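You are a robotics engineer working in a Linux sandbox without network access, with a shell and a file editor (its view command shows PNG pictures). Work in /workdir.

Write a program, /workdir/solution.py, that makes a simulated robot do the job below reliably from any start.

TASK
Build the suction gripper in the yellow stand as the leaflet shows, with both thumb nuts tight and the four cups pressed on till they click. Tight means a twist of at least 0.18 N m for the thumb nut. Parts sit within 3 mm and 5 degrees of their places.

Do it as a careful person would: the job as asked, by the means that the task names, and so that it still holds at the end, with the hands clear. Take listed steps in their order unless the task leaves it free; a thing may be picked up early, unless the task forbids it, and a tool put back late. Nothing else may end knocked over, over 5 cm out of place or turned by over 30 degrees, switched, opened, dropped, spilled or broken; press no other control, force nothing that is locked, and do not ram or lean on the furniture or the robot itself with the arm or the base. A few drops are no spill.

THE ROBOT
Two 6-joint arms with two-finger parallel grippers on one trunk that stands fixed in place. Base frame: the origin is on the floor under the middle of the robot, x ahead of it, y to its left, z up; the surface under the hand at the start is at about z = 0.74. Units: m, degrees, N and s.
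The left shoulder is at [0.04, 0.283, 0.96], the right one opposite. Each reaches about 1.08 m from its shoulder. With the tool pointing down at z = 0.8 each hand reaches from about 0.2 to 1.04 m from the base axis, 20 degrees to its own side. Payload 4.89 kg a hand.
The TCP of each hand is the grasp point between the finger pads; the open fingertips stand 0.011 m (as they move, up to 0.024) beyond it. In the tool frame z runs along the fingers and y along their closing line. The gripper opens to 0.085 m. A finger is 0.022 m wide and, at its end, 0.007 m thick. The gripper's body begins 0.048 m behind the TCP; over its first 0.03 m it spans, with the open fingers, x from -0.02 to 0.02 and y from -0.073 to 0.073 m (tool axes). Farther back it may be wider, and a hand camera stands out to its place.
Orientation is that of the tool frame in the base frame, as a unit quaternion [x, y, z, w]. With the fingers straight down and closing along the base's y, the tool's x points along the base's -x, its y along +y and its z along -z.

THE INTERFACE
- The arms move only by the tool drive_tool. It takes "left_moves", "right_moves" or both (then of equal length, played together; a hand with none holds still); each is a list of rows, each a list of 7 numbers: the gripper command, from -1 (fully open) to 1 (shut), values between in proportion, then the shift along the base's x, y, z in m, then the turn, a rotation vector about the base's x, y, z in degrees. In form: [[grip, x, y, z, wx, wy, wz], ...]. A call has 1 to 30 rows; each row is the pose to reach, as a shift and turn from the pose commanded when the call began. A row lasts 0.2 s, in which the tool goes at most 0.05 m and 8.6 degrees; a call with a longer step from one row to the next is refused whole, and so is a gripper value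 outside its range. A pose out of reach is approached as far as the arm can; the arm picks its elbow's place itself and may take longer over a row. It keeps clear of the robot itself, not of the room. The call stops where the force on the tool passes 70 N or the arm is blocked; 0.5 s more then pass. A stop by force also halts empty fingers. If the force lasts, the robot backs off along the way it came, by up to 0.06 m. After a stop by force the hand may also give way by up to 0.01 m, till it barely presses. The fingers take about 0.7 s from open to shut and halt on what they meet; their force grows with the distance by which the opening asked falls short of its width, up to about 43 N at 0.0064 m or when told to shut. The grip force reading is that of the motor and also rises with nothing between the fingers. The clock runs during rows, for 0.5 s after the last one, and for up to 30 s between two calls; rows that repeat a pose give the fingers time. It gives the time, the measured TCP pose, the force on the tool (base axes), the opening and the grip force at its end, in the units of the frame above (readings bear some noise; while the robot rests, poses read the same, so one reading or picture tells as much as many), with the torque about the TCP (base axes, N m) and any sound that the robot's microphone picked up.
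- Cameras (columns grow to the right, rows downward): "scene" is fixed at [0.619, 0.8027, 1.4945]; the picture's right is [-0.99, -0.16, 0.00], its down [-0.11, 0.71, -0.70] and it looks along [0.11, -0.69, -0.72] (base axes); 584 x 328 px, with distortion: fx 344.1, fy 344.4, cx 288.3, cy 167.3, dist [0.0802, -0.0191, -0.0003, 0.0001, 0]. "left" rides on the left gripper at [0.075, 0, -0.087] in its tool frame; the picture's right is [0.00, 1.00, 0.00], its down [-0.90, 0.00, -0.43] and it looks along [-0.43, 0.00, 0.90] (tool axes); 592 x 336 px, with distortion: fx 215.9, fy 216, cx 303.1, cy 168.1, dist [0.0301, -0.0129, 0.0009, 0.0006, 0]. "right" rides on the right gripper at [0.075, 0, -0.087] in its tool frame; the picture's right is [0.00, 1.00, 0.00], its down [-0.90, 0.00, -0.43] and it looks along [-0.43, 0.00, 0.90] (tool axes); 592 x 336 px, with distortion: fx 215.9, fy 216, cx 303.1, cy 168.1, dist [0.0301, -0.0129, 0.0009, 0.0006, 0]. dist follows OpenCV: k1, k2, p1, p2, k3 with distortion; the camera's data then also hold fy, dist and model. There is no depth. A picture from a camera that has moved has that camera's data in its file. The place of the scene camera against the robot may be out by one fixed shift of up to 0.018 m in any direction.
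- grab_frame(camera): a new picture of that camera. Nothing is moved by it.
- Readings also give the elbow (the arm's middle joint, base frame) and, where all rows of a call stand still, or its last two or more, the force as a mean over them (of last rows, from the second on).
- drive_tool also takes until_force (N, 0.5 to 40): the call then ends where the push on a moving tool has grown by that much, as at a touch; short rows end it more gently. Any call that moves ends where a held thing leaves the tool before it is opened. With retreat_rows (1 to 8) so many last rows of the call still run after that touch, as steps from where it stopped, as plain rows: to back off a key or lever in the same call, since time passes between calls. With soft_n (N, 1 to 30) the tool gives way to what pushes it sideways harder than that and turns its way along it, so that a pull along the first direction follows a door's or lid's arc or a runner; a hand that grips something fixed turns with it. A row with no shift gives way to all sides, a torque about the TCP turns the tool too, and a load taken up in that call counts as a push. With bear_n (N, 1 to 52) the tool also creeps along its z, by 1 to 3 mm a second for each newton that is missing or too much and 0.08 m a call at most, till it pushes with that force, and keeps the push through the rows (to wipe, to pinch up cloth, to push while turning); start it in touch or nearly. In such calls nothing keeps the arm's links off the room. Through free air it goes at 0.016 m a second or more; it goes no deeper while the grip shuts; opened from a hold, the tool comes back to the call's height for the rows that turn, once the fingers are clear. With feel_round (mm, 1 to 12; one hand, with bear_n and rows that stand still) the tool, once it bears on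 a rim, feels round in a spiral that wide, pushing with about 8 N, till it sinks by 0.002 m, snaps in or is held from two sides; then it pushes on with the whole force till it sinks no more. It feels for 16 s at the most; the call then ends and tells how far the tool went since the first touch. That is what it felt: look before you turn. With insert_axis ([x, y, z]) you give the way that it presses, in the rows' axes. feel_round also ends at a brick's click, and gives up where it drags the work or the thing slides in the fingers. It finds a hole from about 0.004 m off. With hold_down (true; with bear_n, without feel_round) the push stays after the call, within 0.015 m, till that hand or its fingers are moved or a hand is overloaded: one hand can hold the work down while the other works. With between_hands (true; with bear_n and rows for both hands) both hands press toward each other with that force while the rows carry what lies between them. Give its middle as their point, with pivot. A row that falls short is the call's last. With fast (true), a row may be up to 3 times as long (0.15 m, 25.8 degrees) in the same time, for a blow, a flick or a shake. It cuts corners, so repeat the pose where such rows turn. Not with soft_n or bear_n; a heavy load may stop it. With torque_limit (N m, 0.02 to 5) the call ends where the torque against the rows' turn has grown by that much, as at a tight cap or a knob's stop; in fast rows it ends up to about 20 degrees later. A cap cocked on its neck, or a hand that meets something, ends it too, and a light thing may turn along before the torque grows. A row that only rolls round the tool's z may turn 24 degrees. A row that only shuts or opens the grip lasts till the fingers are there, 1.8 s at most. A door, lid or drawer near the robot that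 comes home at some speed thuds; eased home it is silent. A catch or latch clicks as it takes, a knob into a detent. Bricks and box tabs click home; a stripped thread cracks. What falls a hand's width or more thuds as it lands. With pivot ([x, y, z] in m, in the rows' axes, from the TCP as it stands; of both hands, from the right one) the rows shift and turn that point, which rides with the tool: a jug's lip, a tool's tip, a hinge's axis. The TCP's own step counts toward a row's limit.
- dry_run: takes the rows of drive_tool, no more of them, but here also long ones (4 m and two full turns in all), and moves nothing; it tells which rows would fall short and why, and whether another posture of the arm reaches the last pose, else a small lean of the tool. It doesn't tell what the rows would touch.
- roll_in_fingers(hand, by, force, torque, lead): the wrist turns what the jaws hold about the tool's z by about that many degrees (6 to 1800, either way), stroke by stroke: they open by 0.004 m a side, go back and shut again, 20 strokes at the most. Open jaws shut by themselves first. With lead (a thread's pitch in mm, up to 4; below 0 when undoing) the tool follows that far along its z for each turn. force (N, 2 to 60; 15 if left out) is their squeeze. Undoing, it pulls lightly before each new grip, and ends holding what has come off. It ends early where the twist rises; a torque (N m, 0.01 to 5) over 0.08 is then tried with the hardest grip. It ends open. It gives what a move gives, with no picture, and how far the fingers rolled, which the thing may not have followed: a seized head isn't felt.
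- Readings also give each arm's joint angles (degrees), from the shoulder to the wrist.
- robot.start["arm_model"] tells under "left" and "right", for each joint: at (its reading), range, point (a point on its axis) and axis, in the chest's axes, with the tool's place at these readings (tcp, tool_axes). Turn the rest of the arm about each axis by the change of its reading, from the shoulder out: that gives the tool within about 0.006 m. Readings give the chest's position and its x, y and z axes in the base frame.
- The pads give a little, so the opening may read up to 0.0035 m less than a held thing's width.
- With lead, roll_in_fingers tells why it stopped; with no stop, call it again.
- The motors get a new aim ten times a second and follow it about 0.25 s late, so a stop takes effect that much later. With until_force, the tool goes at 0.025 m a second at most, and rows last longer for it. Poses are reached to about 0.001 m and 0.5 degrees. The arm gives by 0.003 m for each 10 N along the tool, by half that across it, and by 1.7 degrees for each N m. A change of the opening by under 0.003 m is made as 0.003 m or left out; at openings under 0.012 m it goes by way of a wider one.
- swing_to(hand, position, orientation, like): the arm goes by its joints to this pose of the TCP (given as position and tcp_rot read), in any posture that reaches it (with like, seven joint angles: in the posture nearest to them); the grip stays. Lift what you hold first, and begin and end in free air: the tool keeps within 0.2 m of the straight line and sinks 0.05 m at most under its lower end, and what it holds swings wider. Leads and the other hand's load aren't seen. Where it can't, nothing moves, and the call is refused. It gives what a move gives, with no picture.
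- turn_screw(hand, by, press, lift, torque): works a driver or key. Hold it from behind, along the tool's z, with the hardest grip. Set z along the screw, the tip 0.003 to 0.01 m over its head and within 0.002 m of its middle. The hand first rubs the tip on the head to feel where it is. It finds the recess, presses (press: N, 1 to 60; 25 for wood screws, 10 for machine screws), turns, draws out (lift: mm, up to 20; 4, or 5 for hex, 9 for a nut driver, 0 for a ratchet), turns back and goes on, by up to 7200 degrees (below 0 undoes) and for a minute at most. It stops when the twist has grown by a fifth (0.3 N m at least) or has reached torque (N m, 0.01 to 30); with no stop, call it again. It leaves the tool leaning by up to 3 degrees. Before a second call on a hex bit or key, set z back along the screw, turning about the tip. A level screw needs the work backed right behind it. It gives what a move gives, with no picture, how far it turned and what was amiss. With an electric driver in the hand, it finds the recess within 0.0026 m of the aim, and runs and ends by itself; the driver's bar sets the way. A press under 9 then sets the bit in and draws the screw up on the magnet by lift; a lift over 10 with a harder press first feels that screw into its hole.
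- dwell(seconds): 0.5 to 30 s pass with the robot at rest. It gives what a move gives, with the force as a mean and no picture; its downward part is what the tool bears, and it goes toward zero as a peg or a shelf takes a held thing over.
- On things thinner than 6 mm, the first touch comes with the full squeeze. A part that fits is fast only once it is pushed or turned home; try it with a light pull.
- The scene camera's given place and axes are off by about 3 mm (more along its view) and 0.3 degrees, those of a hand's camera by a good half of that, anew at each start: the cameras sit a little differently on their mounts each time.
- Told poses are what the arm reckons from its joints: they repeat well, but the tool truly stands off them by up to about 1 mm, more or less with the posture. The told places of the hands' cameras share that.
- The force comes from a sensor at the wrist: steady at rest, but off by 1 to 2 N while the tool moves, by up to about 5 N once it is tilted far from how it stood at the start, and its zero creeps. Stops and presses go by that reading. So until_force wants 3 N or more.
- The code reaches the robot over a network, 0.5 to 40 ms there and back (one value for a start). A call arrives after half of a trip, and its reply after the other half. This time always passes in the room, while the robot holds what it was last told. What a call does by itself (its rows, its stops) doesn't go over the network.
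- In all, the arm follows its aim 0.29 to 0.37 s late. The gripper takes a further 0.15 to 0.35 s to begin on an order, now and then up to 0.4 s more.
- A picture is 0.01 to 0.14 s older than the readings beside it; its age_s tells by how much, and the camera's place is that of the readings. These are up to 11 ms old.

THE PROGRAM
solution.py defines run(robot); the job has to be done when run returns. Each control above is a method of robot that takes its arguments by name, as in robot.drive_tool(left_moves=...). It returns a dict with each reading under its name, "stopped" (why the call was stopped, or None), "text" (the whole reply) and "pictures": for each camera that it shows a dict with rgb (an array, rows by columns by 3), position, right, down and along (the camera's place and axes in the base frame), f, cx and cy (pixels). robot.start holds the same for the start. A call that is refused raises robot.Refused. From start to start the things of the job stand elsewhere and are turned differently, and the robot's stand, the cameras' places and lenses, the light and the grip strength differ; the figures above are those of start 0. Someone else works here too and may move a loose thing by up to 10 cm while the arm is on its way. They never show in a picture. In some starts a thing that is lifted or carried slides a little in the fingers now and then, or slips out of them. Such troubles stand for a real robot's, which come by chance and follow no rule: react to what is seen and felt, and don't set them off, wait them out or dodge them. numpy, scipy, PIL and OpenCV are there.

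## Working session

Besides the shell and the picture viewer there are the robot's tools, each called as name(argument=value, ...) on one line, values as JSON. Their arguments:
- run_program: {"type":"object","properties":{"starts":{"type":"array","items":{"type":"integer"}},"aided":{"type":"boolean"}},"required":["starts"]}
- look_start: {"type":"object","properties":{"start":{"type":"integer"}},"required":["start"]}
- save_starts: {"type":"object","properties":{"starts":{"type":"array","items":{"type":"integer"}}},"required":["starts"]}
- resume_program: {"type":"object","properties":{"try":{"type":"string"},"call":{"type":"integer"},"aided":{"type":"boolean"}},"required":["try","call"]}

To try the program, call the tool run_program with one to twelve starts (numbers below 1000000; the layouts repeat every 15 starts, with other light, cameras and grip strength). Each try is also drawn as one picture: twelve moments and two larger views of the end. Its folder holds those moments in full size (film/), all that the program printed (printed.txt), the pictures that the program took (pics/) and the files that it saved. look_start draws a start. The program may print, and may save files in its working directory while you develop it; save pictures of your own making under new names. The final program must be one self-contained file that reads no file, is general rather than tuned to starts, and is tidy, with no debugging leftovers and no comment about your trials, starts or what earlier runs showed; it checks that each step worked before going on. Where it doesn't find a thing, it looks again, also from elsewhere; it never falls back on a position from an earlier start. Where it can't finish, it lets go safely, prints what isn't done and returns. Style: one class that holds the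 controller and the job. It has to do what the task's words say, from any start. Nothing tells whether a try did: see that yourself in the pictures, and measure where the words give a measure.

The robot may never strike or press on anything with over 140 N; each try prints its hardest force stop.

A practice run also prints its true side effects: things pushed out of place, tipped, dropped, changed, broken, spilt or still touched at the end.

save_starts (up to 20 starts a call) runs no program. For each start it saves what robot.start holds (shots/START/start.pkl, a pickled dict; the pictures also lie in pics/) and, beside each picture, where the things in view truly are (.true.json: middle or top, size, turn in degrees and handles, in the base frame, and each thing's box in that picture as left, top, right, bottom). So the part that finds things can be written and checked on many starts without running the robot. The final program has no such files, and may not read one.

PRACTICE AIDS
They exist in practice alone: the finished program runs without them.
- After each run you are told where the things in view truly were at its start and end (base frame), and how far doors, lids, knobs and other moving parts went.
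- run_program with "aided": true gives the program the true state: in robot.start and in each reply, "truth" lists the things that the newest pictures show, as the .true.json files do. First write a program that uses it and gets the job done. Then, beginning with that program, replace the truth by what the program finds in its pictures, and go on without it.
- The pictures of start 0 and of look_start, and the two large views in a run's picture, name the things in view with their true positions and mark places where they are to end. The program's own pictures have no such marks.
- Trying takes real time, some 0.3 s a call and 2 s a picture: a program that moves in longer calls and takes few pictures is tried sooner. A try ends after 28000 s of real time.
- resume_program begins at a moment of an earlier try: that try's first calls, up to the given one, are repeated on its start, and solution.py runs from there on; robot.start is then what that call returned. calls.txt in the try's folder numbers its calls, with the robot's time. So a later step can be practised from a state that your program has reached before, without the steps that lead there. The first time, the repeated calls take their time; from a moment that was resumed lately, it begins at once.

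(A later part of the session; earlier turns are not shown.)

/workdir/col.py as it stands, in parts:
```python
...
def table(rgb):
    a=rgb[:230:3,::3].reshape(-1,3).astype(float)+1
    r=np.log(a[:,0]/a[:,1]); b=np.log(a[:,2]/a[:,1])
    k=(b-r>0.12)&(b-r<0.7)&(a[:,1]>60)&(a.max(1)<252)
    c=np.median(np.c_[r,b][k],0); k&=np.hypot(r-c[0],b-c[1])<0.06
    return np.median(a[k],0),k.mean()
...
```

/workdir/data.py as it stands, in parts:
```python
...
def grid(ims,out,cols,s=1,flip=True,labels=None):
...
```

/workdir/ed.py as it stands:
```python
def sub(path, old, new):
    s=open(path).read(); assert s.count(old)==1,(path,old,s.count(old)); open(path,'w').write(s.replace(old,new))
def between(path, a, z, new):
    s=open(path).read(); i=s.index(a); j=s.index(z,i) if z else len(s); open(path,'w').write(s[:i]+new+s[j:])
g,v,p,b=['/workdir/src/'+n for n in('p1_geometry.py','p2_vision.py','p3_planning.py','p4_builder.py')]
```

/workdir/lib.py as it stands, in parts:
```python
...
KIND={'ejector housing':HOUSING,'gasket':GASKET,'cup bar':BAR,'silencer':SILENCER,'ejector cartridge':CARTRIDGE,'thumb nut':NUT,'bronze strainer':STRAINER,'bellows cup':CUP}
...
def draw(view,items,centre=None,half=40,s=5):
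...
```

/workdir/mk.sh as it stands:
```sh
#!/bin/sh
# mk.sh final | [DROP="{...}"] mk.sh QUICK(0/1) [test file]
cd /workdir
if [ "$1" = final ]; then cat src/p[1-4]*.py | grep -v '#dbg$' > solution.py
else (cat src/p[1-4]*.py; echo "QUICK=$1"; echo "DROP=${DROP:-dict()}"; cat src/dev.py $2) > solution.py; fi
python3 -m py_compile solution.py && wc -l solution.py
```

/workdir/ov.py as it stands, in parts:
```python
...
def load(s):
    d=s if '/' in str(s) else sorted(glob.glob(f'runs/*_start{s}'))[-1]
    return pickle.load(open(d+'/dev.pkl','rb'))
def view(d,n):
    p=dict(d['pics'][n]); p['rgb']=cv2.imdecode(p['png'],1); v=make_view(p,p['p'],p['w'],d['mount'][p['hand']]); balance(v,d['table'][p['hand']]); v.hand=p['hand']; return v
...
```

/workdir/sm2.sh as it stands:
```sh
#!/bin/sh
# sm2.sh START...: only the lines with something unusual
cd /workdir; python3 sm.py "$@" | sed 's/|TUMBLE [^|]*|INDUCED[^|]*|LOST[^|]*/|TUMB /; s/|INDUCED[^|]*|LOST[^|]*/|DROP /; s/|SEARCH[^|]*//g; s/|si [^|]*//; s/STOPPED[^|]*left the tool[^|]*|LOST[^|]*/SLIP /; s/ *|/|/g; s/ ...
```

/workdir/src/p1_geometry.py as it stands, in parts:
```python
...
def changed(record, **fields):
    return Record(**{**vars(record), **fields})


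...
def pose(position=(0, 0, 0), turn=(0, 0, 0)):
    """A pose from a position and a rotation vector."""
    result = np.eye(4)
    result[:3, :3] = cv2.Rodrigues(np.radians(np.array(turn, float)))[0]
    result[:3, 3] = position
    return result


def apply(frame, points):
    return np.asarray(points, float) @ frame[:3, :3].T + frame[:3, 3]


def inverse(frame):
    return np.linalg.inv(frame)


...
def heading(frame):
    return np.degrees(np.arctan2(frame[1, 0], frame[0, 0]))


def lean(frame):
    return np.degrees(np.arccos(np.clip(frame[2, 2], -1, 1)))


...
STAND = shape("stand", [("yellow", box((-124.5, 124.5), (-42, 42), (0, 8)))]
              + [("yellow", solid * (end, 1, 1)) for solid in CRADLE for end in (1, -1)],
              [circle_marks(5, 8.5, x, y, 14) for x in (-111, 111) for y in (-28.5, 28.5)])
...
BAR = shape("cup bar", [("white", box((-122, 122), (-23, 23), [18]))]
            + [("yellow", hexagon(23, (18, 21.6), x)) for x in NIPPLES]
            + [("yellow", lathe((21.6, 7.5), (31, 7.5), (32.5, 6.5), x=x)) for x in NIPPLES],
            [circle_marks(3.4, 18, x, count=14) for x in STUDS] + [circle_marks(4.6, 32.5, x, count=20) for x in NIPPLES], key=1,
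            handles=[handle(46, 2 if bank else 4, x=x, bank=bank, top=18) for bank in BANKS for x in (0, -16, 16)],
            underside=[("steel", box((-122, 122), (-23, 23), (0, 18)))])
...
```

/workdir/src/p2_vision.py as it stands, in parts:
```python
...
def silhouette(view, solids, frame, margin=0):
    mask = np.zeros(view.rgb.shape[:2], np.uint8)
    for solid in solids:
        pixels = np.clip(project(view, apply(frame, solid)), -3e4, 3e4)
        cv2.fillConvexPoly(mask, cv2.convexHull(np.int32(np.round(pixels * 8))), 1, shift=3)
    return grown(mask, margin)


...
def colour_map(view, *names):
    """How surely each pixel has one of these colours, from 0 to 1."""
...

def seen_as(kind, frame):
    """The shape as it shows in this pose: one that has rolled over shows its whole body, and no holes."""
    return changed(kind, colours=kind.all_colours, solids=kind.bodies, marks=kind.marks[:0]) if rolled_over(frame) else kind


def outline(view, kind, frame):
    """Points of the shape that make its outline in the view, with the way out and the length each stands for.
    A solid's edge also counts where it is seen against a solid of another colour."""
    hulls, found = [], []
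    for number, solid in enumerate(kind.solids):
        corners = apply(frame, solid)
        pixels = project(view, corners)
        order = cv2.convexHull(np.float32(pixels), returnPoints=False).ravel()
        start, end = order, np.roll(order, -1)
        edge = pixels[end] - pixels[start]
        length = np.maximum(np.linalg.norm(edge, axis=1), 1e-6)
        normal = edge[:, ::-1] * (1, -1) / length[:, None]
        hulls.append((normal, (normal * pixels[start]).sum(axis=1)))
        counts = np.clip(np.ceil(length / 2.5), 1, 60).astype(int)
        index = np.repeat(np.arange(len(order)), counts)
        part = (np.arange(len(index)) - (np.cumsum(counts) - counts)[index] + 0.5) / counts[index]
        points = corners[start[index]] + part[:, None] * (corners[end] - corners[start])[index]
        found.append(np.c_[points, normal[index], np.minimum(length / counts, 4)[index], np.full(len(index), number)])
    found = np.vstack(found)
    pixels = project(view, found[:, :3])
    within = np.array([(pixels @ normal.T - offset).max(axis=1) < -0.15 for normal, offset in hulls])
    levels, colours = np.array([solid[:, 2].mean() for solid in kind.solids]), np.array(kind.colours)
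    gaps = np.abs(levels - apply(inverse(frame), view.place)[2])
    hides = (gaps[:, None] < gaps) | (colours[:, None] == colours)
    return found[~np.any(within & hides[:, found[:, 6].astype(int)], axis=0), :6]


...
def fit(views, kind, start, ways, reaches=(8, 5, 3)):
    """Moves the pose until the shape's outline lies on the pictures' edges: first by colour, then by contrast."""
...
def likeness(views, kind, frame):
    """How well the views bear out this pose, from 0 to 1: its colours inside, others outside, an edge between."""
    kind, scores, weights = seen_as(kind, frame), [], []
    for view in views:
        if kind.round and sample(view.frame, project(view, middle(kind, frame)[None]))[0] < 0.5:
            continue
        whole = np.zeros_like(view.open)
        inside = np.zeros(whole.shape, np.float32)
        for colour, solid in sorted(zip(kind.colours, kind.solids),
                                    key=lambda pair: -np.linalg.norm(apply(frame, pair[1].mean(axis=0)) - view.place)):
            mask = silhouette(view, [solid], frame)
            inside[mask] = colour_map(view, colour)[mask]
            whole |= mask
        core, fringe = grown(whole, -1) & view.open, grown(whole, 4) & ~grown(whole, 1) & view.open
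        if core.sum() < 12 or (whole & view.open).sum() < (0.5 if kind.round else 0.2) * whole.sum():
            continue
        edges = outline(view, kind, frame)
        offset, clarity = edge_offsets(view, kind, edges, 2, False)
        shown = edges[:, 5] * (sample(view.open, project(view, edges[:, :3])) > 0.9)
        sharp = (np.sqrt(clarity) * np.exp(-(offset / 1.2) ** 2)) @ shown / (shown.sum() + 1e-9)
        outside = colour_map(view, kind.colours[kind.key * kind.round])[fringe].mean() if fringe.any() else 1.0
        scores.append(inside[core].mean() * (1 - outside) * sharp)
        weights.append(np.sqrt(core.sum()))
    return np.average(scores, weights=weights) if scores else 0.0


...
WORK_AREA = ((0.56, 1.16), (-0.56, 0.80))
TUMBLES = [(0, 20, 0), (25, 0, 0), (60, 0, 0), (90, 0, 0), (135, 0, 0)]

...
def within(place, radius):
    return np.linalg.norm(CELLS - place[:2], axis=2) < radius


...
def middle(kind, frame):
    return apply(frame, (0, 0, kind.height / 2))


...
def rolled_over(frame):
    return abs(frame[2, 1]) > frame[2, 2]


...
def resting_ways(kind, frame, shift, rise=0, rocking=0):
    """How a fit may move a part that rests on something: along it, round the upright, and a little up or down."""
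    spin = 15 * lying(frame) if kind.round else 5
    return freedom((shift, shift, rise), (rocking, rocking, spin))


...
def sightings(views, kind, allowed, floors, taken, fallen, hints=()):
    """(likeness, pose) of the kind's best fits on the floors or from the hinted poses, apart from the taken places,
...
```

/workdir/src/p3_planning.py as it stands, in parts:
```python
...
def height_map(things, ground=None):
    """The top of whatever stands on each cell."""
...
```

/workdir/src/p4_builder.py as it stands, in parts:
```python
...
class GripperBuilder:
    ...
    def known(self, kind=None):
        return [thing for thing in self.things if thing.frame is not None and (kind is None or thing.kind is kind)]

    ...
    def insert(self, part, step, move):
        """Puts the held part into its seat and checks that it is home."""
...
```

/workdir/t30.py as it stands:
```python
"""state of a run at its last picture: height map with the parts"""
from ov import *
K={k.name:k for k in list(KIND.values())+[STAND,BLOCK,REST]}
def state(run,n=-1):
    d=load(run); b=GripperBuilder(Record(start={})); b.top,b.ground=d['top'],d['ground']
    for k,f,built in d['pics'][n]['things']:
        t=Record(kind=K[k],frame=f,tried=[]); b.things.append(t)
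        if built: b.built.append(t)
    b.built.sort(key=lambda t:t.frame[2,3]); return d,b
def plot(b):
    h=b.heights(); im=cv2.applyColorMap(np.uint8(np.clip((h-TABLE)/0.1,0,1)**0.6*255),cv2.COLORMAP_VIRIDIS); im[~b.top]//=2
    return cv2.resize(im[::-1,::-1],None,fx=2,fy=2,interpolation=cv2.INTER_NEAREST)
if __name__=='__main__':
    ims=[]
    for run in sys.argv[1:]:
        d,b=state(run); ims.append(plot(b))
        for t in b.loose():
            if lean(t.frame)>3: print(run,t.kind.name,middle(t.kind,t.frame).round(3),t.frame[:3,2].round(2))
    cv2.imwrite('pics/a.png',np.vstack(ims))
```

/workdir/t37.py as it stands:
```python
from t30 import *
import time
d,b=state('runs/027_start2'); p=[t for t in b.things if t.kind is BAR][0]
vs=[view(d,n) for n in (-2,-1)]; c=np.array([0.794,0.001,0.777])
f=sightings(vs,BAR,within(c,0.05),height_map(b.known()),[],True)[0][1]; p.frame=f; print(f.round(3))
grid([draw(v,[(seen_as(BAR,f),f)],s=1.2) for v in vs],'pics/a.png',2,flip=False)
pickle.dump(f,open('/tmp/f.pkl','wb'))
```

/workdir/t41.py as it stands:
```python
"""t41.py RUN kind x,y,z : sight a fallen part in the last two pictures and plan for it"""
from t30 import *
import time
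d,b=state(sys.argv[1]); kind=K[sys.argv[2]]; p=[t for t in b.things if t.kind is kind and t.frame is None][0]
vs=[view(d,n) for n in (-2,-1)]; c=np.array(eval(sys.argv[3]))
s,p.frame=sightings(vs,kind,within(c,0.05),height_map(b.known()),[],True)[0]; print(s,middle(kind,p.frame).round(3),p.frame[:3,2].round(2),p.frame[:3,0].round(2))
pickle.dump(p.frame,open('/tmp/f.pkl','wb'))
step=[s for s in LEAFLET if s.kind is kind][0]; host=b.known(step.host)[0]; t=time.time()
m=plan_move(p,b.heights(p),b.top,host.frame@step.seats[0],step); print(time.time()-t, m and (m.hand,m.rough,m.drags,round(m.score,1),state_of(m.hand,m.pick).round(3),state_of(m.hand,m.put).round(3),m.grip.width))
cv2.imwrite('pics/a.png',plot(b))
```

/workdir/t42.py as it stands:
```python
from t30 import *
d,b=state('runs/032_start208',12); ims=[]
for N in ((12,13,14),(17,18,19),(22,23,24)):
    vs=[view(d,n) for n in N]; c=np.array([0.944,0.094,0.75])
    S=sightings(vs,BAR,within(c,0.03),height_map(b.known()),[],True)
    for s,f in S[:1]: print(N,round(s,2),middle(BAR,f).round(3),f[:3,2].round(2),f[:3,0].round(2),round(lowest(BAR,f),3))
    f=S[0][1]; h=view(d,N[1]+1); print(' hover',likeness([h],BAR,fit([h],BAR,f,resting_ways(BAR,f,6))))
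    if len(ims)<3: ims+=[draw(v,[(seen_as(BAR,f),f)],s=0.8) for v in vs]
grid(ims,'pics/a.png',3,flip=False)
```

```bash
cd /workdir; N=70 W=170 ./sm2.sh 216 217 218 219 220 221 | grep -v "^|@\|aside stra" | sed 's/|ih [^|]*//; s/|sits 0.0[^|]*//g'
```

```text
034_start216
120 housing L -90/20_0|hov 0.70|DROP|@0.60 [0.922 0.255 0.777] 0.00
282 gasket L -90/0_0|hov 0.77|TUMB|@0.75 [0.817 0.189 0.754] 15.54
364 cup bar L -90/0_0|hov 0.63|TUMB|@0.69 [0.734 0.006 0.756] 0.00
034_start217
85 housing L -90/10_0|hov 0.57|DROP|@0.47 [0.977 0.188 0.763] 90.06
130 housing ROUGH l 106/16_-60|hov 0.68|pd [0.3 -0.1 -0.1]|@0.50 [0.937 0.537 0.777] 0.00
214 silencer L -15/10_0|hov 0.00|@0.77 [1.163 -0.153 0.750] 90
254 PLAN silencer None
034_start218
77 housing L -90/0_0|hov 0.56|DROP|@0.42 [0.967 0.151 0.764] 88.44
121 housing ROUGH l 64/-6_-56|hov 0.48|pd [0.4 -0.7 3.7]|@0.45 [0.928 0.320 0.777] 0.00
209 silencer R 15/0_0|hov 0.00|@0.65 [0.820 -0.142 0.759] 0.00
324 gasket L -90/0_0|hov 0.77|TUMB|@0.71 [0.771 0.192 0.753] 7.72
402 cup bar L -90/0_0|hov 0.54|TUMB|@0.40 [0.777 0.123 0.779] 3.90
449 cup bar L -90/0_0|hov 0.29|@0.41 [0.777 0.123 0.779] 3.87
487 cup bar L -91/0_0|hov 0.27|@0.41 [0.777 0.123 0.778] 3.93
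526 cup bar DRAG r 74/0_0|hov 0.43|@0.40 [0.720 0.075 0.772] 0.00
582 cup bar L -91/0_0|hov 0.37|pr [-0.0 -0.4 27.6]|FELT [0.6 -2.4 27.6] NO|ih 0.26 [0.3 -0.8 -1.0] [-0.8 0.0 0.1]|pr [0.5 -0.1 30
662 cup bar L -91/0_0|hov 0.32|@0.35 [0.722 0.077 0.771] 0.00
692 cup bar DRAG l -107/0_0|hov 0.33|@0.41 [0.708 0.051 0.771] 0.00
743 cup bar L -90/0_0|hov 0.32|@0.43 [0.708 0.051 0.771] 0.00
783 cup bar L -90/0_0|hov 0.38|pr [0.2 -0.3 30.8]|FELT [-0.2 -3.0 26.9] NO|ih 0.26 [0.3 -1.1 -0.4] [-0.8 0.0 0.1]|pr [0.8 0.1 30.6
854 cup bar DRAG l -107/0_0|hov 0.34|@0.40 [0.693 0.025 0.771] 0.00
891 cup bar L -90/0_0|hov 0.32|@0.39 [0.693 0.025 0.771] 0.00
932 cup bar L -90/0_0|hov 0.36|pr [-0.0 -0.7 26.9]|FELT [-0.0 -0.6 26.5] NO|ih 0.25 [0.2 -0.9 0.2] [-0.3 -0.0 -0.0]|pr [0.5 0.2 30
1008 cup bar DRAG l -107/0_0|hov 0.22|@0.43 [0.694 0.027 0.771] 0.00
1061 cup bar L -90/0_0|hov 0.31|pr [0.5 -0.7 27.1]|FELT [2.8 -3.0 27.2] NO|ih 0.23 [0.2 -1.0 -0.4] [-0.5 -0.0 -0.1]|pr [0.5 -0.2 3
1112 cup bar DRAG l -107/0_0|hov 0.25|@0.42 [0.696 0.029 0.771] 0.00
1138 cup bar L -90/0_0|hov 0.37|pr [0.1 -0.7 27.2]|FELT [0.6 -2.7 25.8] NO|ih 0.22 [0.2 -0.7 0.1] [-0.8 0.0 -0.0]|pr [-0.0 -0.8 29
1208 cup bar DRAG l -107/0_0|hov 0.34|@0.52 [0.668 0.018 0.756] 179.2
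1246 cup bar ROUGH l -92/0_-30|hov 0.63|pd [-0.2 0.6 0.6]|@0.54 [0.696 0.020 0.757] 135.3
1302 cup bar ROUGH l -92/0_-40|hov 0.43|pd [-0.0 0.5 1.6]|@0.63 [0.710 0.110 0.756] 0.00
034_start219
61 housing L -90/20_0|hov 0.82|DROP|sits 0.33 [3.2 1.8 23.7]|sits 0.14 [2.2 -0.7 13.9]|@0.64 [0.855 0.026 0.801] 0.00
258 cup bar L -90/0_0|hov 0.67|TUMB|@0.67 [0.766 0.007 0.756] 0.00
034_start220
89 housing L 90/0_0|hov 0.80|SLIP|@0.59 [0.899 0.389 0.777] 0.00
130 housing L 90/0_0|hov 0.61|DROP|sits 0.50 [0.2 1.2 1.5]
272 gasket L 90/0_0|hov 0.77|TUMB|@0.77 [0.804 0.365 0.754] 8.24
347 cup bar L 90/0_0|hov 0.68|DROP|@0.63 [0.755 0.205 0.756] 0.00
034_start221
76 silencer r 0/25_0|hov 0.00|@0.73 [1.104 -0.257 0.759] 0.00
98 silencer r 15/45_0|hov 0.85|pd [-0.3 0.5 -0.8]
201 gasket L -90/0_0|hov 0.76|TUMB|@0.80 [0.866 0.225 0.749] 17.27
251 gasket DRAG l -83/0_-0|hov 0.79|@0.82 [0.924 0.243 0.742] 0.00
328 cup bar L -90/0_0|hov 0.65|TUMB|@0.70 [0.683 0.015 0.756] 0.00
```

```bash
cd /workdir; sed -i 's/(90, 0, 0), (135, 0, 0)\]/(90, 0, 0), (135, 0, 0), (175, 0, 0)]/' src/p2_vision.py; ./mk.sh 1; cat > t44.py <<'E'
from t30 import *
d=load('runs/034_start218'); T=[q['t'] for q in d['pics']]; ims=[]
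import re
for l in open('runs/034_start218/log.txt'):
    m=re.match(r'\s*(\d+) spotted cup bar (\S+) \[(.*)\] (\S+)',l)
    if m and int(m[1]) in range(400,800):
        n=max(i for i,t in enumerate(T) if t<=int(m[1])+0.5); _,b=state('runs/034_start218',n)
        vs=[view(d,k) for k in (n-2,n-1,n)]; c=np.array(m[3].split(),float)
        s,f=sightings(vs,BAR,within(c,0.03),height_map(b.known()),[],True)[0]
        print(m[1],m[2],m[4],'->',round(s,2),middle(BAR,f).round(3),round(lean(f)))
        if not ims: ims=[draw(v,[(seen_as(BAR,f),f)],s=0.8) for v in vs]
grid(ims,'pics/a.png',3,flip=False)
E
python3 t44.py
```

```text
1521 solution.py
449 0.40 3.90 -> 0.4 [0.777 0.123 0.779] 4
487 0.41 3.87 -> 0.41 [0.777 0.123 0.779] 4
526 0.41 3.93 -> 0.41 [0.777 0.123 0.778] 4
582 0.40 0.00 -> 0.4 [0.72  0.075 0.772] 0
692 0.35 0.00 -> 0.35 [0.722 0.077 0.771] 0
743 0.41 0.00 -> 0.41 [0.708 0.051 0.771] 0
783 0.43 0.00 -> 0.43 [0.708 0.051 0.771] 0
```

View /workdir/pics/a.png

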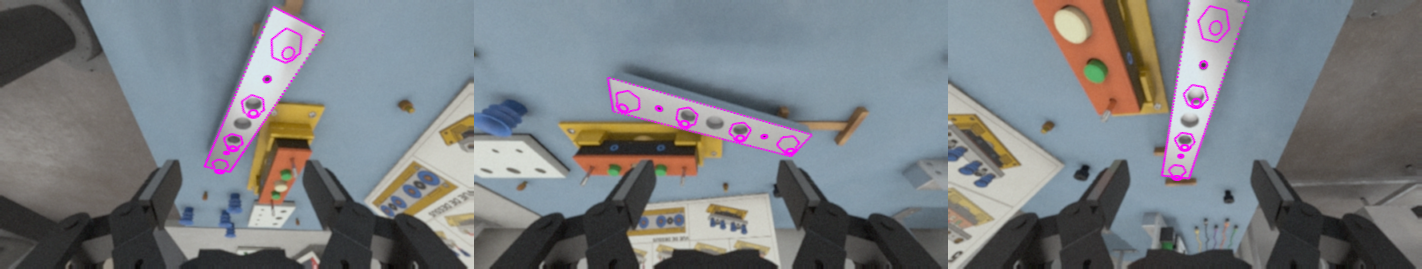

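```bash
cd /workdir; cat > /tmp/e.py <<'E'
import sys; sys.path.insert(0,'/workdir')
from ed import *
between(v,"def seen_as(","def outline(",'''def seen_as(kind, frame):
    """The shape as it shows in this pose.  One that has rolled over shows its underside too, and no holes;
    of the bar, though, only the faces that look upwards show, as the others mirror the table."""
    if not rolled_over(frame):
        return kind
    if kind is not BAR:
        return changed(kind, colours=kind.all_colours, solids=kind.bodies, marks=kind.marks[:0])
    upward = (np.sign(kind.slab - kind.slab.mean(axis=0)) * frame[2, :3]).max(axis=1) > 0.5
    return changed(kind, colours=("steel", *kind.colours[1:]), solids=(kind.slab[upward], *kind.solids[1:]), marks=kind.marks[:0])


''')
sub(v,"(175, 0, 0)","(170, 0, 0)")
E
python3 /tmp/e.py; ./mk.sh 1; python3 t42.py; python3 t41.py runs/030_start208 "cup bar" 0.975,0.088,0.758 | head -1; python3 t37.py | head -3;  python3 t44.py
```

```text
1527 solution.py
(12, 13, 14) 0.48 [0.94  0.095 0.757] [ 0.62 -0.03 -0.78] [ 0.04  1.   -0.  ] 0.74
 hover 0.2884185971564824
(17, 18, 19) 0.45 [0.94  0.095 0.757] [ 0.61 -0.02 -0.79] [ 0.04  1.   -0.  ] 0.74
 hover 0.2728965439018046
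(22, 23, 24) 0.46 [0.94  0.095 0.757] [ 0.56 -0.02 -0.83] [0.04 1.   0.  ] 0.74
 hover 0.30948473261024667
0.5280527594909591 [0.975 0.088 0.758] [-0.68  0.01 -0.73] [ 0.02  1.   -0.01]
[[-0.081  0.864 -0.497  0.803]
 [ 0.978 -0.027 -0.205  0.004]
 [-0.19  -0.502 -0.843  0.79 ]
449 0.40 3.90 -> 0.48 [0.778 0.123 0.763] 176
487 0.41 3.87 -> 0.49 [0.778 0.124 0.763] 176
526 0.41 3.93 -> 0.5 [0.778 0.124 0.764] 176
582 0.40 0.00 -> 0.48 [0.72  0.075 0.756] 180
692 0.35 0.00 -> 0.42 [0.722 0.077 0.756] 180
743 0.41 0.00 -> 0.5 [0.708 0.051 0.756] 180
783 0.43 0.00 -> 0.53 [0.708 0.051 0.756] 179
```

```bash
cd /workdir; cat > /tmp/e.py <<'E'
import sys; sys.path.insert(0,'/workdir')
from ed import *
sub(v,"""        for colour, solid in sorted(zip(kind.colours, kind.solids),
                                    key=lambda pair: -np.linalg.norm(apply(frame, pair[1].mean(axis=0)) - view.place)):
            mask = silhouette(view, [solid], frame)
            inside[mask] = colour_map(view, colour)[mask]
""","""        for number in np.argsort(-remoteness(view, kind, frame)):
            mask = silhouette(view, [kind.solids[number]], frame)
            inside[mask] = colour_map(view, kind.colours[number])[mask]
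""")
sub(v,"""    levels, colours = np.array([solid[:, 2].mean() for solid in kind.solids]), np.array(kind.colours)
    gaps = np.abs(levels - apply(inverse(frame), view.place)[2])
""","""    gaps, colours = remoteness(view, kind, frame), np.array(kind.colours)
""")
sub(v,"def outline(",'''def remoteness(view, kind, frame):
    """How far each solid is from the camera along the shape's axis; the nearer ones hide the farther."""
    return np.abs(np.array([solid[:, 2].mean() for solid in kind.solids]) - apply(inverse(frame), view.place)[2])


def outline(''')
E
cat > t45.py <<'E'
"""mean likeness per tag and kind over logged shots"""
from ov import *
import collections
K={k.name:k for k in list(KIND.values())+[STAND]}; S=collections.defaultdict(list)
for r in sys.argv[1:]:
    d=load(r)
    for sh in d['shots']:
        if sh['tag'] in('hover','sight'): S[sh['kind'],sh['tag']].append(likeness([view(d,sh['n'])],K[sh['kind']],sh['frame']))
print('; '.join('%s %s %.2f/%.2f'%(*k,np.median(v),min(v)) for k,v in sorted(S.items())))
E
python3 t45.py runs/028_start200 runs/028_start205 runs/028_start207; python3 /tmp/e.py; ./mk.sh 1; python3 t45.py runs/028_start200 runs/028_start205 runs/028_start207; python3 t42.py | grep -v hover; python3 t44.py; cat >> t44.py <<'E'
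g=pose((0.708,0.051,0.771-BAR.height/2),(0,0,heading(f))); g=fit(vs,BAR,g,resting_ways(BAR,g,5,5,5)); print('false upright',likeness(vs,BAR,g))
E
python3 t44.py | tail -1
```

```text
cartridge hover 0.83/0.78; cup hover 0.89/0.71; cup bar hover 0.66/0.63; cup bar sight 0.49/0.22; gasket hover 0.78/0.75; gasket sight 0.72/0.68; housing hover 0.68/0.65; housing sight 0.59/0.50; silencer hover 0.90/0.84; stand sight 0.90/0.73; strainer hover 0.83/0.72; thumb nut hover 0.89/0.58
1530 solution.py
cartridge hover 0.83/0.78; cup hover 0.89/0.71; cup bar hover 0.70/0.67; cup bar sight 0.54/0.25; gasket hover 0.78/0.75; gasket sight 0.72/0.68; housing hover 0.68/0.65; housing sight 0.59/0.50; silencer hover 0.90/0.84; stand sight 0.90/0.73; strainer hover 0.83/0.72; thumb nut hover 0.89/0.58
(12, 13, 14) 0.54 [0.94  0.095 0.757] [ 0.62 -0.03 -0.78] [ 0.04  1.   -0.  ] 0.74
(17, 18, 19) 0.51 [0.94  0.095 0.757] [ 0.61 -0.02 -0.79] [ 0.04  1.   -0.  ] 0.74
(22, 23, 24) 0.53 [0.94  0.095 0.757] [ 0.56 -0.02 -0.83] [0.04 1.   0.  ] 0.74
449 0.40 3.90 -> 0.53 [0.778 0.123 0.763] 176
487 0.41 3.87 -> 0.54 [0.778 0.124 0.763] 176
526 0.41 3.93 -> 0.55 [0.778 0.124 0.764] 176
582 0.40 0.00 -> 0.53 [0.72  0.075 0.756] 180
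692 0.35 0.00 -> 0.47 [0.722 0.077 0.756] 180
743 0.41 0.00 -> 0.56 [0.708 0.051 0.756] 180
783 0.43 0.00 -> 0.59 [0.708 0.051 0.756] 179
false upright 0.3875142261664152
```

```bash
cd /workdir; DROP="{'all':0.35,'gasket':0,'cup bar':0,'housing':0}" ./mk.sh 1
```

```text
1530 solution.py
```

run_program(starts=[222,223,224,225,226,227])

```text
start 222: the program ran to its end; ended at 708 s after 416 calls; force stops 0; side effects: none; picture: runs/035_start222/film.png
truly, at the start (base frame, m): ejector housing middle [0.956, 0.303, 0.777], turned 121.0 degrees; ejector cartridge middle [1.028, -0.36, 0.759], turned -16.0 degrees; ejector cartridge middle [1.032, -0.186, 0.759], turned 128.0 degrees; silencer middle [0.775, -0.247, 0.759], turned 119.0 degrees; gasket middle [0.832, 0.298, 0.756], turned -86.0 degrees; cup bar middle [0.695, 0.202, 0.756], turned 103.0 degrees; bronze strainer middle [0.86, 0.032, 0.758], turned -75.0 degrees; bronze strainer middle [0.713, -0.198, 0.75], turned 163.0 degrees; bronze strainer middle [1.043, -0.279, 0.75], turned -134.0 degrees; bronze strainer middle [0.794, 0.042, 0.75], turned 148.0 degrees; thumb nut middle [0.807, 0.427, 0.753], turned -141.0 degrees; thumb nut middle [0.737, 0.037, 0.753], turned 71.0 degrees; bellows cup middle [0.714, -0.087, 0.76], turned -114.0 degrees; bellows cup middle [0.995, 0.033, 0.76], turned -118.0 degrees; bellows cup middle [0.734, -0.334, 0.76], turned -114.0 degrees; bellows cup middle [0.64, -0.323, 0.76], turned -49.0 degrees
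truly, at the end (base frame, m): ejector housing middle [0.804, 0.031, 0.771], turned 164.0 degrees; gasket middle [0.806, 0.037, 0.771], turned -15.0 degrees; cup bar middle [0.812, 0.06, 0.771], turned 166.0 degrees; bronze strainer middle [0.92, 0.21, 0.75], turned -75.0 degrees; bronze strainer middle [0.713, -0.198, 0.75], turned 163.0 degrees; bronze strainer middle [1.043, -0.279, 0.75], turned -134.0 degrees; bronze strainer middle [0.789, 0.11, 0.747], turned 34.0 degrees; thumb nut middle [0.751, 0.092, 0.766], turned 163.0 degrees; thumb nut middle [0.771, -0.161, 0.753], turned -150.0 degrees; bellows cup middle [0.714, -0.087, 0.76], turned -114.0 degrees; bellows cup middle [0.995, 0.033, 0.76], turned -118.0 degrees; bellows cup middle [0.734, -0.334, 0.76], turned -114.0 degrees; bellows cup middle [0.64, -0.323, 0.76], turned -49.0 degrees; orange plug middle [0.695, 0.602, 0.747], turned 171.0 degrees; black plug middle [0.765, 0.597, 0.747], turned 171.0 degrees; green plug middle [0.66, 0.672, 0.747], turned 171.0 degrees
Stopped: the cup bar is no longer in its place
Not done: 1 x thumb nut
Not done: 4 x strainer
Not done: 4 x cup

start 223: the program ran to its end; ended at 1135 s after 629 calls; force stops 0; side effects: none; picture: runs/035_start223/film.png
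truly, at the start (base frame, m): ejector housing middle [0.701, 0.261, 0.777], turned 97.0 degrees; ejector cartridge middle [1.002, -0.273, 0.759], turned 1.0 degrees; ejector cartridge middle [0.948, -0.286, 0.759], turned 62.0 degrees; silencer middle [0.73, 0.066, 0.759], turned 125.0 degrees; gasket middle [0.845, 0.346, 0.756], turned -78.0 degrees; cup bar middle [0.961, 0.07, 0.756], turned -101.0 degrees; bronze strainer middle [0.747, -0.005, 0.75], turned 153.0 degrees; bronze strainer middle [0.799, -0.059, 0.75], turned 123.0 degrees; bronze strainer middle [0.813, -0.268, 0.75], turned 7.0 degrees; bronze strainer middle [0.861, -0.293, 0.75], turned 110.0 degrees; thumb nut middle [0.717, 0.387, 0.753], turned -86.0 degrees; thumb nut middle [0.854, 0.486, 0.753], turned 123.0 degrees; bellows cup middle [0.671, 0.115, 0.76], turned -132.0 degrees; bellows cup middle [0.664, -0.071, 0.76], turned 90.0 degrees; bellows cup middle [0.734, -0.063, 0.76], turned 64.0 degrees; bellows cup middle [0.994, -0.21, 0.76], turned -79.0 degrees
truly, at the end (base frame, m): ejector housing middle [0.85, 0.11, 0.789], turned 90.0 degrees; gasket middle [0.849, 0.109, 0.794], turned -90.0 degrees; cup bar middle [0.85, 0.109, 0.812], turned -90.0 degrees; bronze strainer middle [0.85, 0.143, 0.83], turned 123.0 degrees; bronze strainer middle [0.85, 0.075, 0.83], turned 77.0 degrees; bronze strainer middle [0.85, 0.008, 0.83], turned 100.0 degrees; thumb nut middle [0.85, 0.178, 0.833], turned 75.0 degrees; thumb nut middle [0.85, 0.042, 0.833], turned 10.0 degrees; bellows cup middle [0.849, 0.211, 0.839], turned -162.0 degrees; bellows cup middle [0.849, 0.143, 0.839], turned 90.0 degrees; bellows cup middle [0.85, 0.075, 0.839], turned -61.0 degrees; bellows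 cup middle [0.85, 0.007, 0.839], turned -35.0 degrees; orange plug middle [0.695, 0.702, 0.747], turned 171.0 degrees; gasket rest middle [0.844, 0.346, 0.747], turned -78.0 degrees; black plug middle [0.765, 0.697, 0.747], turned 171.0 degrees; green plug middle [0.66, 0.772, 0.747], turned 171.0 degrees

start 224: the program ran to its end; ended at 1395 s after 831 calls; force stops 0; side effects: none; picture: runs/035_start224/film.png
truly, at the start (base frame, m): ejector housing middle [0.931, 0.251, 0.777], turned 119.0 degrees; ejector cartridge middle [0.776, -0.223, 0.759], turned 25.0 degrees; ejector cartridge middle [0.78, 0.172, 0.759], turned 148.0 degrees; silencer middle [0.951, 0.111, 0.759], turned -141.0 degrees; gasket middle [0.756, 0.404, 0.756], turned -116.0 degrees; cup bar middle [0.717, 0.171, 0.756], turned -91.0 degrees; bronze strainer middle [0.776, -0.14, 0.75], turned 75.0 degrees; bronze strainer middle [0.976, -0.214, 0.75], turned -159.0 degrees; bronze strainer middle [0.855, 0.101, 0.758], turned 102.0 degrees; bronze strainer middle [0.656, -0.168, 0.75], turned -129.0 degrees; thumb nut middle [0.659, 0.106, 0.753], turned -91.0 degrees; thumb nut middle [0.655, 0.316, 0.753], turned -140.0 degrees; bellows cup middle [0.717, -0.037, 0.76], turned 21.0 degrees; bellows cup middle [0.954, 0.025, 0.76], turned -137.0 degrees; bellows cup middle [0.8, -0.038, 0.76], turned -13.0 degrees; bellows cup middle [0.786, -0.295, 0.76], turned -103.0 degrees
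truly, at the end (base frame, m): ejector housing middle [0.85, 0.11, 0.789], turned 90.0 degrees; gasket middle [0.85, 0.109, 0.794], turned -90.0 degrees; cup bar middle [0.85, 0.111, 0.812], turned -90.0 degrees; bronze strainer middle [0.85, 0.145, 0.83], turned 16.0 degrees; bronze strainer middle [0.85, 0.009, 0.83], turned -3.0 degrees; bronze strainer middle [0.85, 0.212, 0.83], turned 107.0 degrees; bronze strainer middle [0.85, 0.076, 0.83], turned -176.0 degrees; thumb nut middle [0.85, 0.042, 0.833], turned -17.0 degrees; thumb nut middle [0.85, 0.178, 0.833], turned 24.0 degrees; bellows cup middle [0.85, 0.145, 0.839], turned 146.0 degrees; bellows cup middle [0.85, 0.213, 0.839], turned -151.0 degrees; bellows cup middle [0.85, 0.077, 0.839], turned 154.0 degrees; bellows cup middle [0.85, 0.009, 0.839], turned 69.0 degrees; gasket rest middle [0.756, 0.404, 0.747], turned -116.0 degrees

start 225: the program ran to its end; ended at 1037 s after 623 calls; force stops 0; side effects: none; picture: runs/035_start225/film.png
truly, at the start (base frame, m): ejector housing middle [0.906, 0.318, 0.777], turned 86.0 degrees; ejector cartridge middle [0.963, 0.034, 0.759], turned 144.0 degrees; ejector cartridge middle [0.721, -0.079, 0.759], turned 118.0 degrees; silencer middle [0.987, -0.103, 0.759], turned -165.0 degrees; gasket middle [0.783, 0.418, 0.756], turned -96.0 degrees; cup bar middle [0.717, 0.091, 0.756], turned 89.0 degrees; bronze strainer middle [0.789, -0.291, 0.75], turned 144.0 degrees; bronze strainer middle [0.939, 0.159, 0.75], turned 27.0 degrees; bronze strainer middle [0.679, -0.147, 0.75], turned 10.0 degrees; bronze strainer middle [0.867, -0.044, 0.75], turned 15.0 degrees; thumb nut middle [0.904, 0.486, 0.753], turned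 -138.0 degrees; thumb nut middle [1.008, 0.217, 0.753], turned 132.0 degrees; bellows cup middle [0.638, 0.125, 0.76], turned 144.0 degrees; bellows cup middle [0.656, -0.066, 0.76], turned -85.0 degrees; bellows cup middle [0.787, -0.083, 0.76], turned 50.0 degrees; bellows cup middle [0.764, -0.188, 0.76], turned -42.0 degrees
truly, at the end (base frame, m): ejector housing middle [0.85, 0.11, 0.789], turned 90.0 degrees; gasket middle [0.85, 0.11, 0.794], turned -90.0 degrees; cup bar middle [0.849, 0.11, 0.812], turned 90.0 degrees; bronze strainer middle [0.85, 0.008, 0.83], turned -87.0 degrees; bronze strainer middle [0.849, 0.076, 0.83], turned 39.0 degrees; thumb nut middle [0.85, 0.178, 0.833], turned 24.0 degrees; thumb nut middle [0.85, 0.042, 0.833], turned -69.0 degrees; bellows cup middle [0.849, 0.212, 0.839], turned 157.0 degrees; bellows cup middle [0.849, 0.144, 0.839], turned -117.0 degrees; bellows cup middle [0.849, 0.076, 0.839], turned 8.0 degrees; bellows cup middle [0.85, 0.008, 0.839], turned -74.0 degrees; gasket rest middle [0.784, 0.418, 0.747], turned -95.0 degrees; orange plug middle [0.695, 0.702, 0.747], turned 171.0 degrees; black plug middle [0.765, 0.697, 0.747], turned 171.0 degrees; green plug middle [0.66, 0.772, 0.747], turned 171.0 degrees

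start 226: the program ran to its end; ended at 1008 s after 580 calls; force stops 0; side effects: none; picture: runs/035_start226/film.png
truly, at the start (base frame, m): ejector housing middle [0.916, 0.337, 0.777], turned 105.0 degrees; ejector cartridge middle [0.69, -0.36, 0.759], turned 7.0 degrees; ejector cartridge middle [0.895, -0.241, 0.764], turned -2.0 degrees; silencer middle [0.732, -0.133, 0.759], turned 72.0 degrees; gasket middle [0.766, 0.291, 0.756], turned -111.0 degrees; cup bar middle [0.668, 0.1, 0.756], turned -89.0 degrees; bronze strainer middle [0.88, 0.202, 0.75], turned -56.0 degrees; bronze strainer middle [0.867, 0.066, 0.758], turned -33.0 degrees; bronze strainer middle [0.934, -0.069, 0.75], turned 147.0 degrees; bronze strainer middle [0.987, -0.145, 0.75], turned 87.0 degrees; thumb nut middle [0.676, 0.302, 0.753], turned -131.0 degrees; thumb nut middle [0.996, 0.125, 0.753], turned 133.0 degrees; bellows cup middle [0.715, -0.289, 0.76], turned -24.0 degrees; bellows cup middle [0.68, -0.102, 0.76], turned -176.0 degrees; bellows cup middle [1.0, -0.051, 0.76], turned 98.0 degrees; bellows cup middle [0.675, -0.228, 0.76], turned 178.0 degrees
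truly, at the end (base frame, m): ejector housing middle [0.851, 0.06, 0.789], turned 90.0 degrees; gasket middle [0.85, 0.06, 0.794], turned -90.0 degrees; cup bar middle [0.85, 0.06, 0.812], turned -90.0 degrees; bronze strainer middle [0.85, 0.095, 0.83], turned -40.0 degrees; bronze strainer middle [0.85, 0.027, 0.83], turned -124.0 degrees; bronze strainer middle [0.85, -0.041, 0.83], turned 170.0 degrees; thumb nut middle [0.851, 0.128, 0.833], turned 26.0 degrees; thumb nut middle [0.85, -0.008, 0.833], turned -66.0 degrees; bellows cup middle [0.85, -0.042, 0.839], turned 20.0 degrees; bellows cup middle [0.85, 0.094, 0.839], turned 122.0 degrees; bellows cup middle [0.851, 0.162, 0.839], turned 54.0 degrees; bellows cup middle [0.85, 0.026, 0.839], turned 161.0 degrees; gasket rest middle [0.766, 0.291, 0.747], turned -111.0 degrees

start 227: the program ran to its end; ended at 1233 s after 682 calls; force stops 0; side effects: none; picture: runs/035_start227/film.png
truly, at the start (base frame, m): ejector housing middle [0.948, 0.313, 0.777], turned -74.0 degrees; ejector cartridge middle [0.692, -0.26, 0.759], turned -122.0 degrees; ejector cartridge middle [0.797, -0.244, 0.759], turned 44.0 degrees; silencer middle [1.013, -0.002, 0.759], turned -12.0 degrees; gasket middle [0.808, 0.263, 0.756], turned -99.0 degrees; cup bar middle [0.713, 0.042, 0.756], turned -90.0 degrees; bronze strainer middle [0.944, 0.033, 0.75], turned -40.0 degrees; bronze strainer middle [1.042, -0.291, 0.75], turned -93.0 degrees; bronze strainer middle [0.765, -0.079, 0.75], turned -51.0 degrees; bronze strainer middle [0.915, -0.148, 0.75], turned -104.0 degrees; thumb nut middle [0.669, 0.272, 0.753], turned 6.0 degrees; thumb nut middle [0.724, 0.201, 0.753], turned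 23.0 degrees; bellows cup middle [0.78, -0.39, 0.76], turned 55.0 degrees; bellows cup middle [0.775, 0.0, 0.76], turned 87.0 degrees; bellows cup middle [0.641, 0.055, 0.76], turned -176.0 degrees; bellows cup middle [0.786, -0.185, 0.76], turned 84.0 degrees
truly, at the end (base frame, m): ejector housing middle [0.85, 0.01, 0.789], turned -90.0 degrees; gasket middle [0.85, 0.011, 0.794], turned -90.0 degrees; cup bar middle [0.85, 0.011, 0.812], turned -90.0 degrees; bronze strainer middle [0.85, 0.113, 0.83], turned 35.0 degrees; bronze strainer middle [0.85, -0.091, 0.83], turned 145.0 degrees; bronze strainer middle [0.85, 0.044, 0.83], turned -103.0 degrees; bronze strainer middle [0.85, -0.023, 0.83], turned 32.0 degrees; thumb nut middle [0.851, 0.078, 0.833], turned 166.0 degrees; thumb nut middle [0.85, -0.058, 0.833], turned 167.0 degrees; bellows cup middle [0.85, -0.091, 0.839], turned 79.0 degrees; bellows cup middle [0.85, 0.045, 0.839], turned 16.0 degrees; bellows cup middle [0.85, 0.113, 0.839], turned 165.0 degrees; bellows cup middle [0.85, -0.023, 0.839], turned 144.0 degrees; gasket rest middle [0.809, 0.263, 0.747], turned -99.0 degrees
```

```bash
cd /workdir; N=70 W=170 ./sm2.sh 222 223 224 225 226 227 | sed 's/|ih [^|]*//; s/|sits 0.0[^|]*//g' | grep -v "^|@" | grep -E "_start|DROP|SLIP|None|ROUGH|NO|STOP|BLOCK|Trace|Error|@"
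```

```text
035_start222
96 silencer R 15/0_0|hov 0.00|@0.65 [0.700 -0.240 0.759] 0.00
166 cartridge L -90/0_0|hov 0.72|DROP|sits 0.84 [0.0 0.3 5.1]
187 cartridge L -90/0_0|hov 0.67|pr [0.0 -0.1 5.0]|FELT [-1.9 -1.5 4.4] NO|pr [-0.3 0.3 5.1]|FELT [-2.6 1.2 5.2] NO|ih 0.25 0.7|pr [-0.6 0.9 27.3]|FELT [0.0 0
233 cartridge L -90/0_0|hov 0.63|pr [0.0 0.0 5.5]|FELT [-2.4 0.4 5.4] NO|pr [-0.1 0.4 28.3]|FELT [-0.1 0.9 5.8] NO|ih 0.24 0.2|pr [0.1 0.5 27.8]|FELT [-2.4 1.
278 cartridge ROUGH l -90/0_0|hov 0.65|pd [0.4 0.3 5.5]|@0.88 [0.761 -0.021 0.759] 0.00
479 thumb nut R 15/0_0|hov 0.91|DROP|@0.38 [0.850 0.078 0.848] 180
526 thumb nut l -90/-30_-0|hov 0.25|@0.37 [0.850 0.078 0.849] 180
547 thumb nut l -90/-30_-0|hov 0.26|SLIP|@0.66 [0.847 0.088 0.846] 0.00
594 thumb nut l -15/0_0|hov 0.80|SLIP|@0.68 [1.062 -0.087 0.753] 90
035_start223
283 thumb nut L -0/0_0|hov 0.76|DROP|@0.46 [0.912 0.404 0.753] 90
468 strainer L -90/0_0|hov 0.69|DROP|@0.59 [0.741 0.119 0.746] 90
611 strainer R 90/20_0|hov 0.53|DROP|@0.51 [0.809 -0.136 0.746] 90
651 strainer r 30/50_0|hov 0.58|BLOCKED [0.5 0.1 18.7]|@0.55 [0.810 -0.136 0.746] 90
682 strainer r 30/50_0|hov 0.58|BLOCKED [0.7 -0.2 17.8]|@0.54 [0.810 -0.136 0.746] 90
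713 strainer ROUGH r -15/0_0|hov 0.70|pd [0.4 0.7 1.2]|@0.55 [0.753 0.111 0.746] 90
818 strainer R 90/0_0|hov 0.75|DROP|@0.78 [0.854 -0.103 0.765] 0.00
928 cup L -91/0_0|hov 0.02|@0.68 [0.768 -0.067 0.758] 84
1011 cup r 105/-60_0|hov 0.61|DROP|@0.90 [0.749 -0.054 0.760] 0.00
035_start224
35 aside stra l 0/0_0|hov 0.74|DROP|@0.35 [0.858 0.169 0.766] 0.00
132 cartridge L -90/0_0|hov 0.80|DROP|@0.68 [0.770 0.166 0.748] 90
370 thumb nut L -15/0_0|hov 0.93|DROP|@0.72 [0.778 0.068 0.754] 0.00
400 thumb nut L -15/0_0|hov 0.89|SLIP|@0.46 [0.776 0.082 0.753] 90
430 thumb nut r 30/25_0|hov 0.58|@0.46 [0.776 0.082 0.753] 90
466 thumb nut ROUGH r 30/10_0|hov 0.45|pd [-0.1 -0.4 0.3]|@0.71 [0.749 0.058 0.753] 90
538 thumb nut L -15/0_0|hov 0.93|@0.68 [0.712 0.008 0.754] 0.00
615 strainer L -90/0_0|hov 0.08|@0.75 [0.810 0.329 0.746] 90
721 strainer L -90/0_0|hov 0.86|DROP|@0.68 [0.673 -0.161 0.746] 90
805 strainer R 90/10_0|hov 0.76|DROP|@0.74 [0.815 -0.095 0.746] 90
860 strainer ROUGH r 75/-10_-0|hov 0.71|pd [0.1 -0.3 0.1]|@0.65 [0.772 -0.107 0.746] 90
982 cup L -90/0_0|hov 0.91|DROP|@0.81 [0.746 0.024 0.758] 84
1093 cup L 74/0_0|hov 0.89|DROP|@0.72 [0.812 -0.132 0.758] 84
1184 cup ROUGH r 45/0_-0|hov 0.80|pd [0.4 0.2 2.4]|@0.76 [0.762 -0.061 0.758] 84
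1279 cup R 89/10_0|hov 0.87|DROP|@0.75 [0.742 -0.115 0.758] 84
035_start225
142 cartridge L -90/0_0|hov 0.79|DROP|sits 0.19 [0.0 -0.2 15.5]|@0.71 [0.842 0.065 0.811] 0.00
382 strainer L 90/10_0|hov 0.80|DROP|@0.75 [0.948 0.147 0.746] 90
426 strainer ROUGH l -90/20_0|hov 0.58|pd [0.3 0.6 0.8]|@0.73 [0.930 0.271 0.746] 90
568 strainer L -90/0_0|hov 0.77|DROP|@0.54 [0.799 0.023 0.751] 180
676 strainer R 90/10_0|hov 0.70|DROP|@0.61 [0.745 -0.268 0.751] 180
```

```bash
cd /workdir && wc -l src/*.py && ls runs | tail -8 && cat mk.sh
```

```text
   53 src/dev.py
  208 src/p1_geometry.py
  416 src/p2_vision.py
  355 src/p3_planning.py
  496 src/p4_builder.py
 1528 total
034_start220
034_start221
035_start222
035_start223
035_start224
035_start225
035_start226
035_start227
#!/bin/sh
# mk.sh final | [DROP="{...}"] mk.sh QUICK(0/1) [test file]
cd /workdir
if [ "$1" = final ]; then cat src/p[1-4]*.py | grep -v '#dbg$' > solution.py
else (cat src/p[1-4]*.py; echo "QUICK=$1"; echo "DROP=${DROP:-dict()}"; cat src/dev.py $2) > solution.py; fi
python3 -m py_compile solution.py && wc -l solution.py
```

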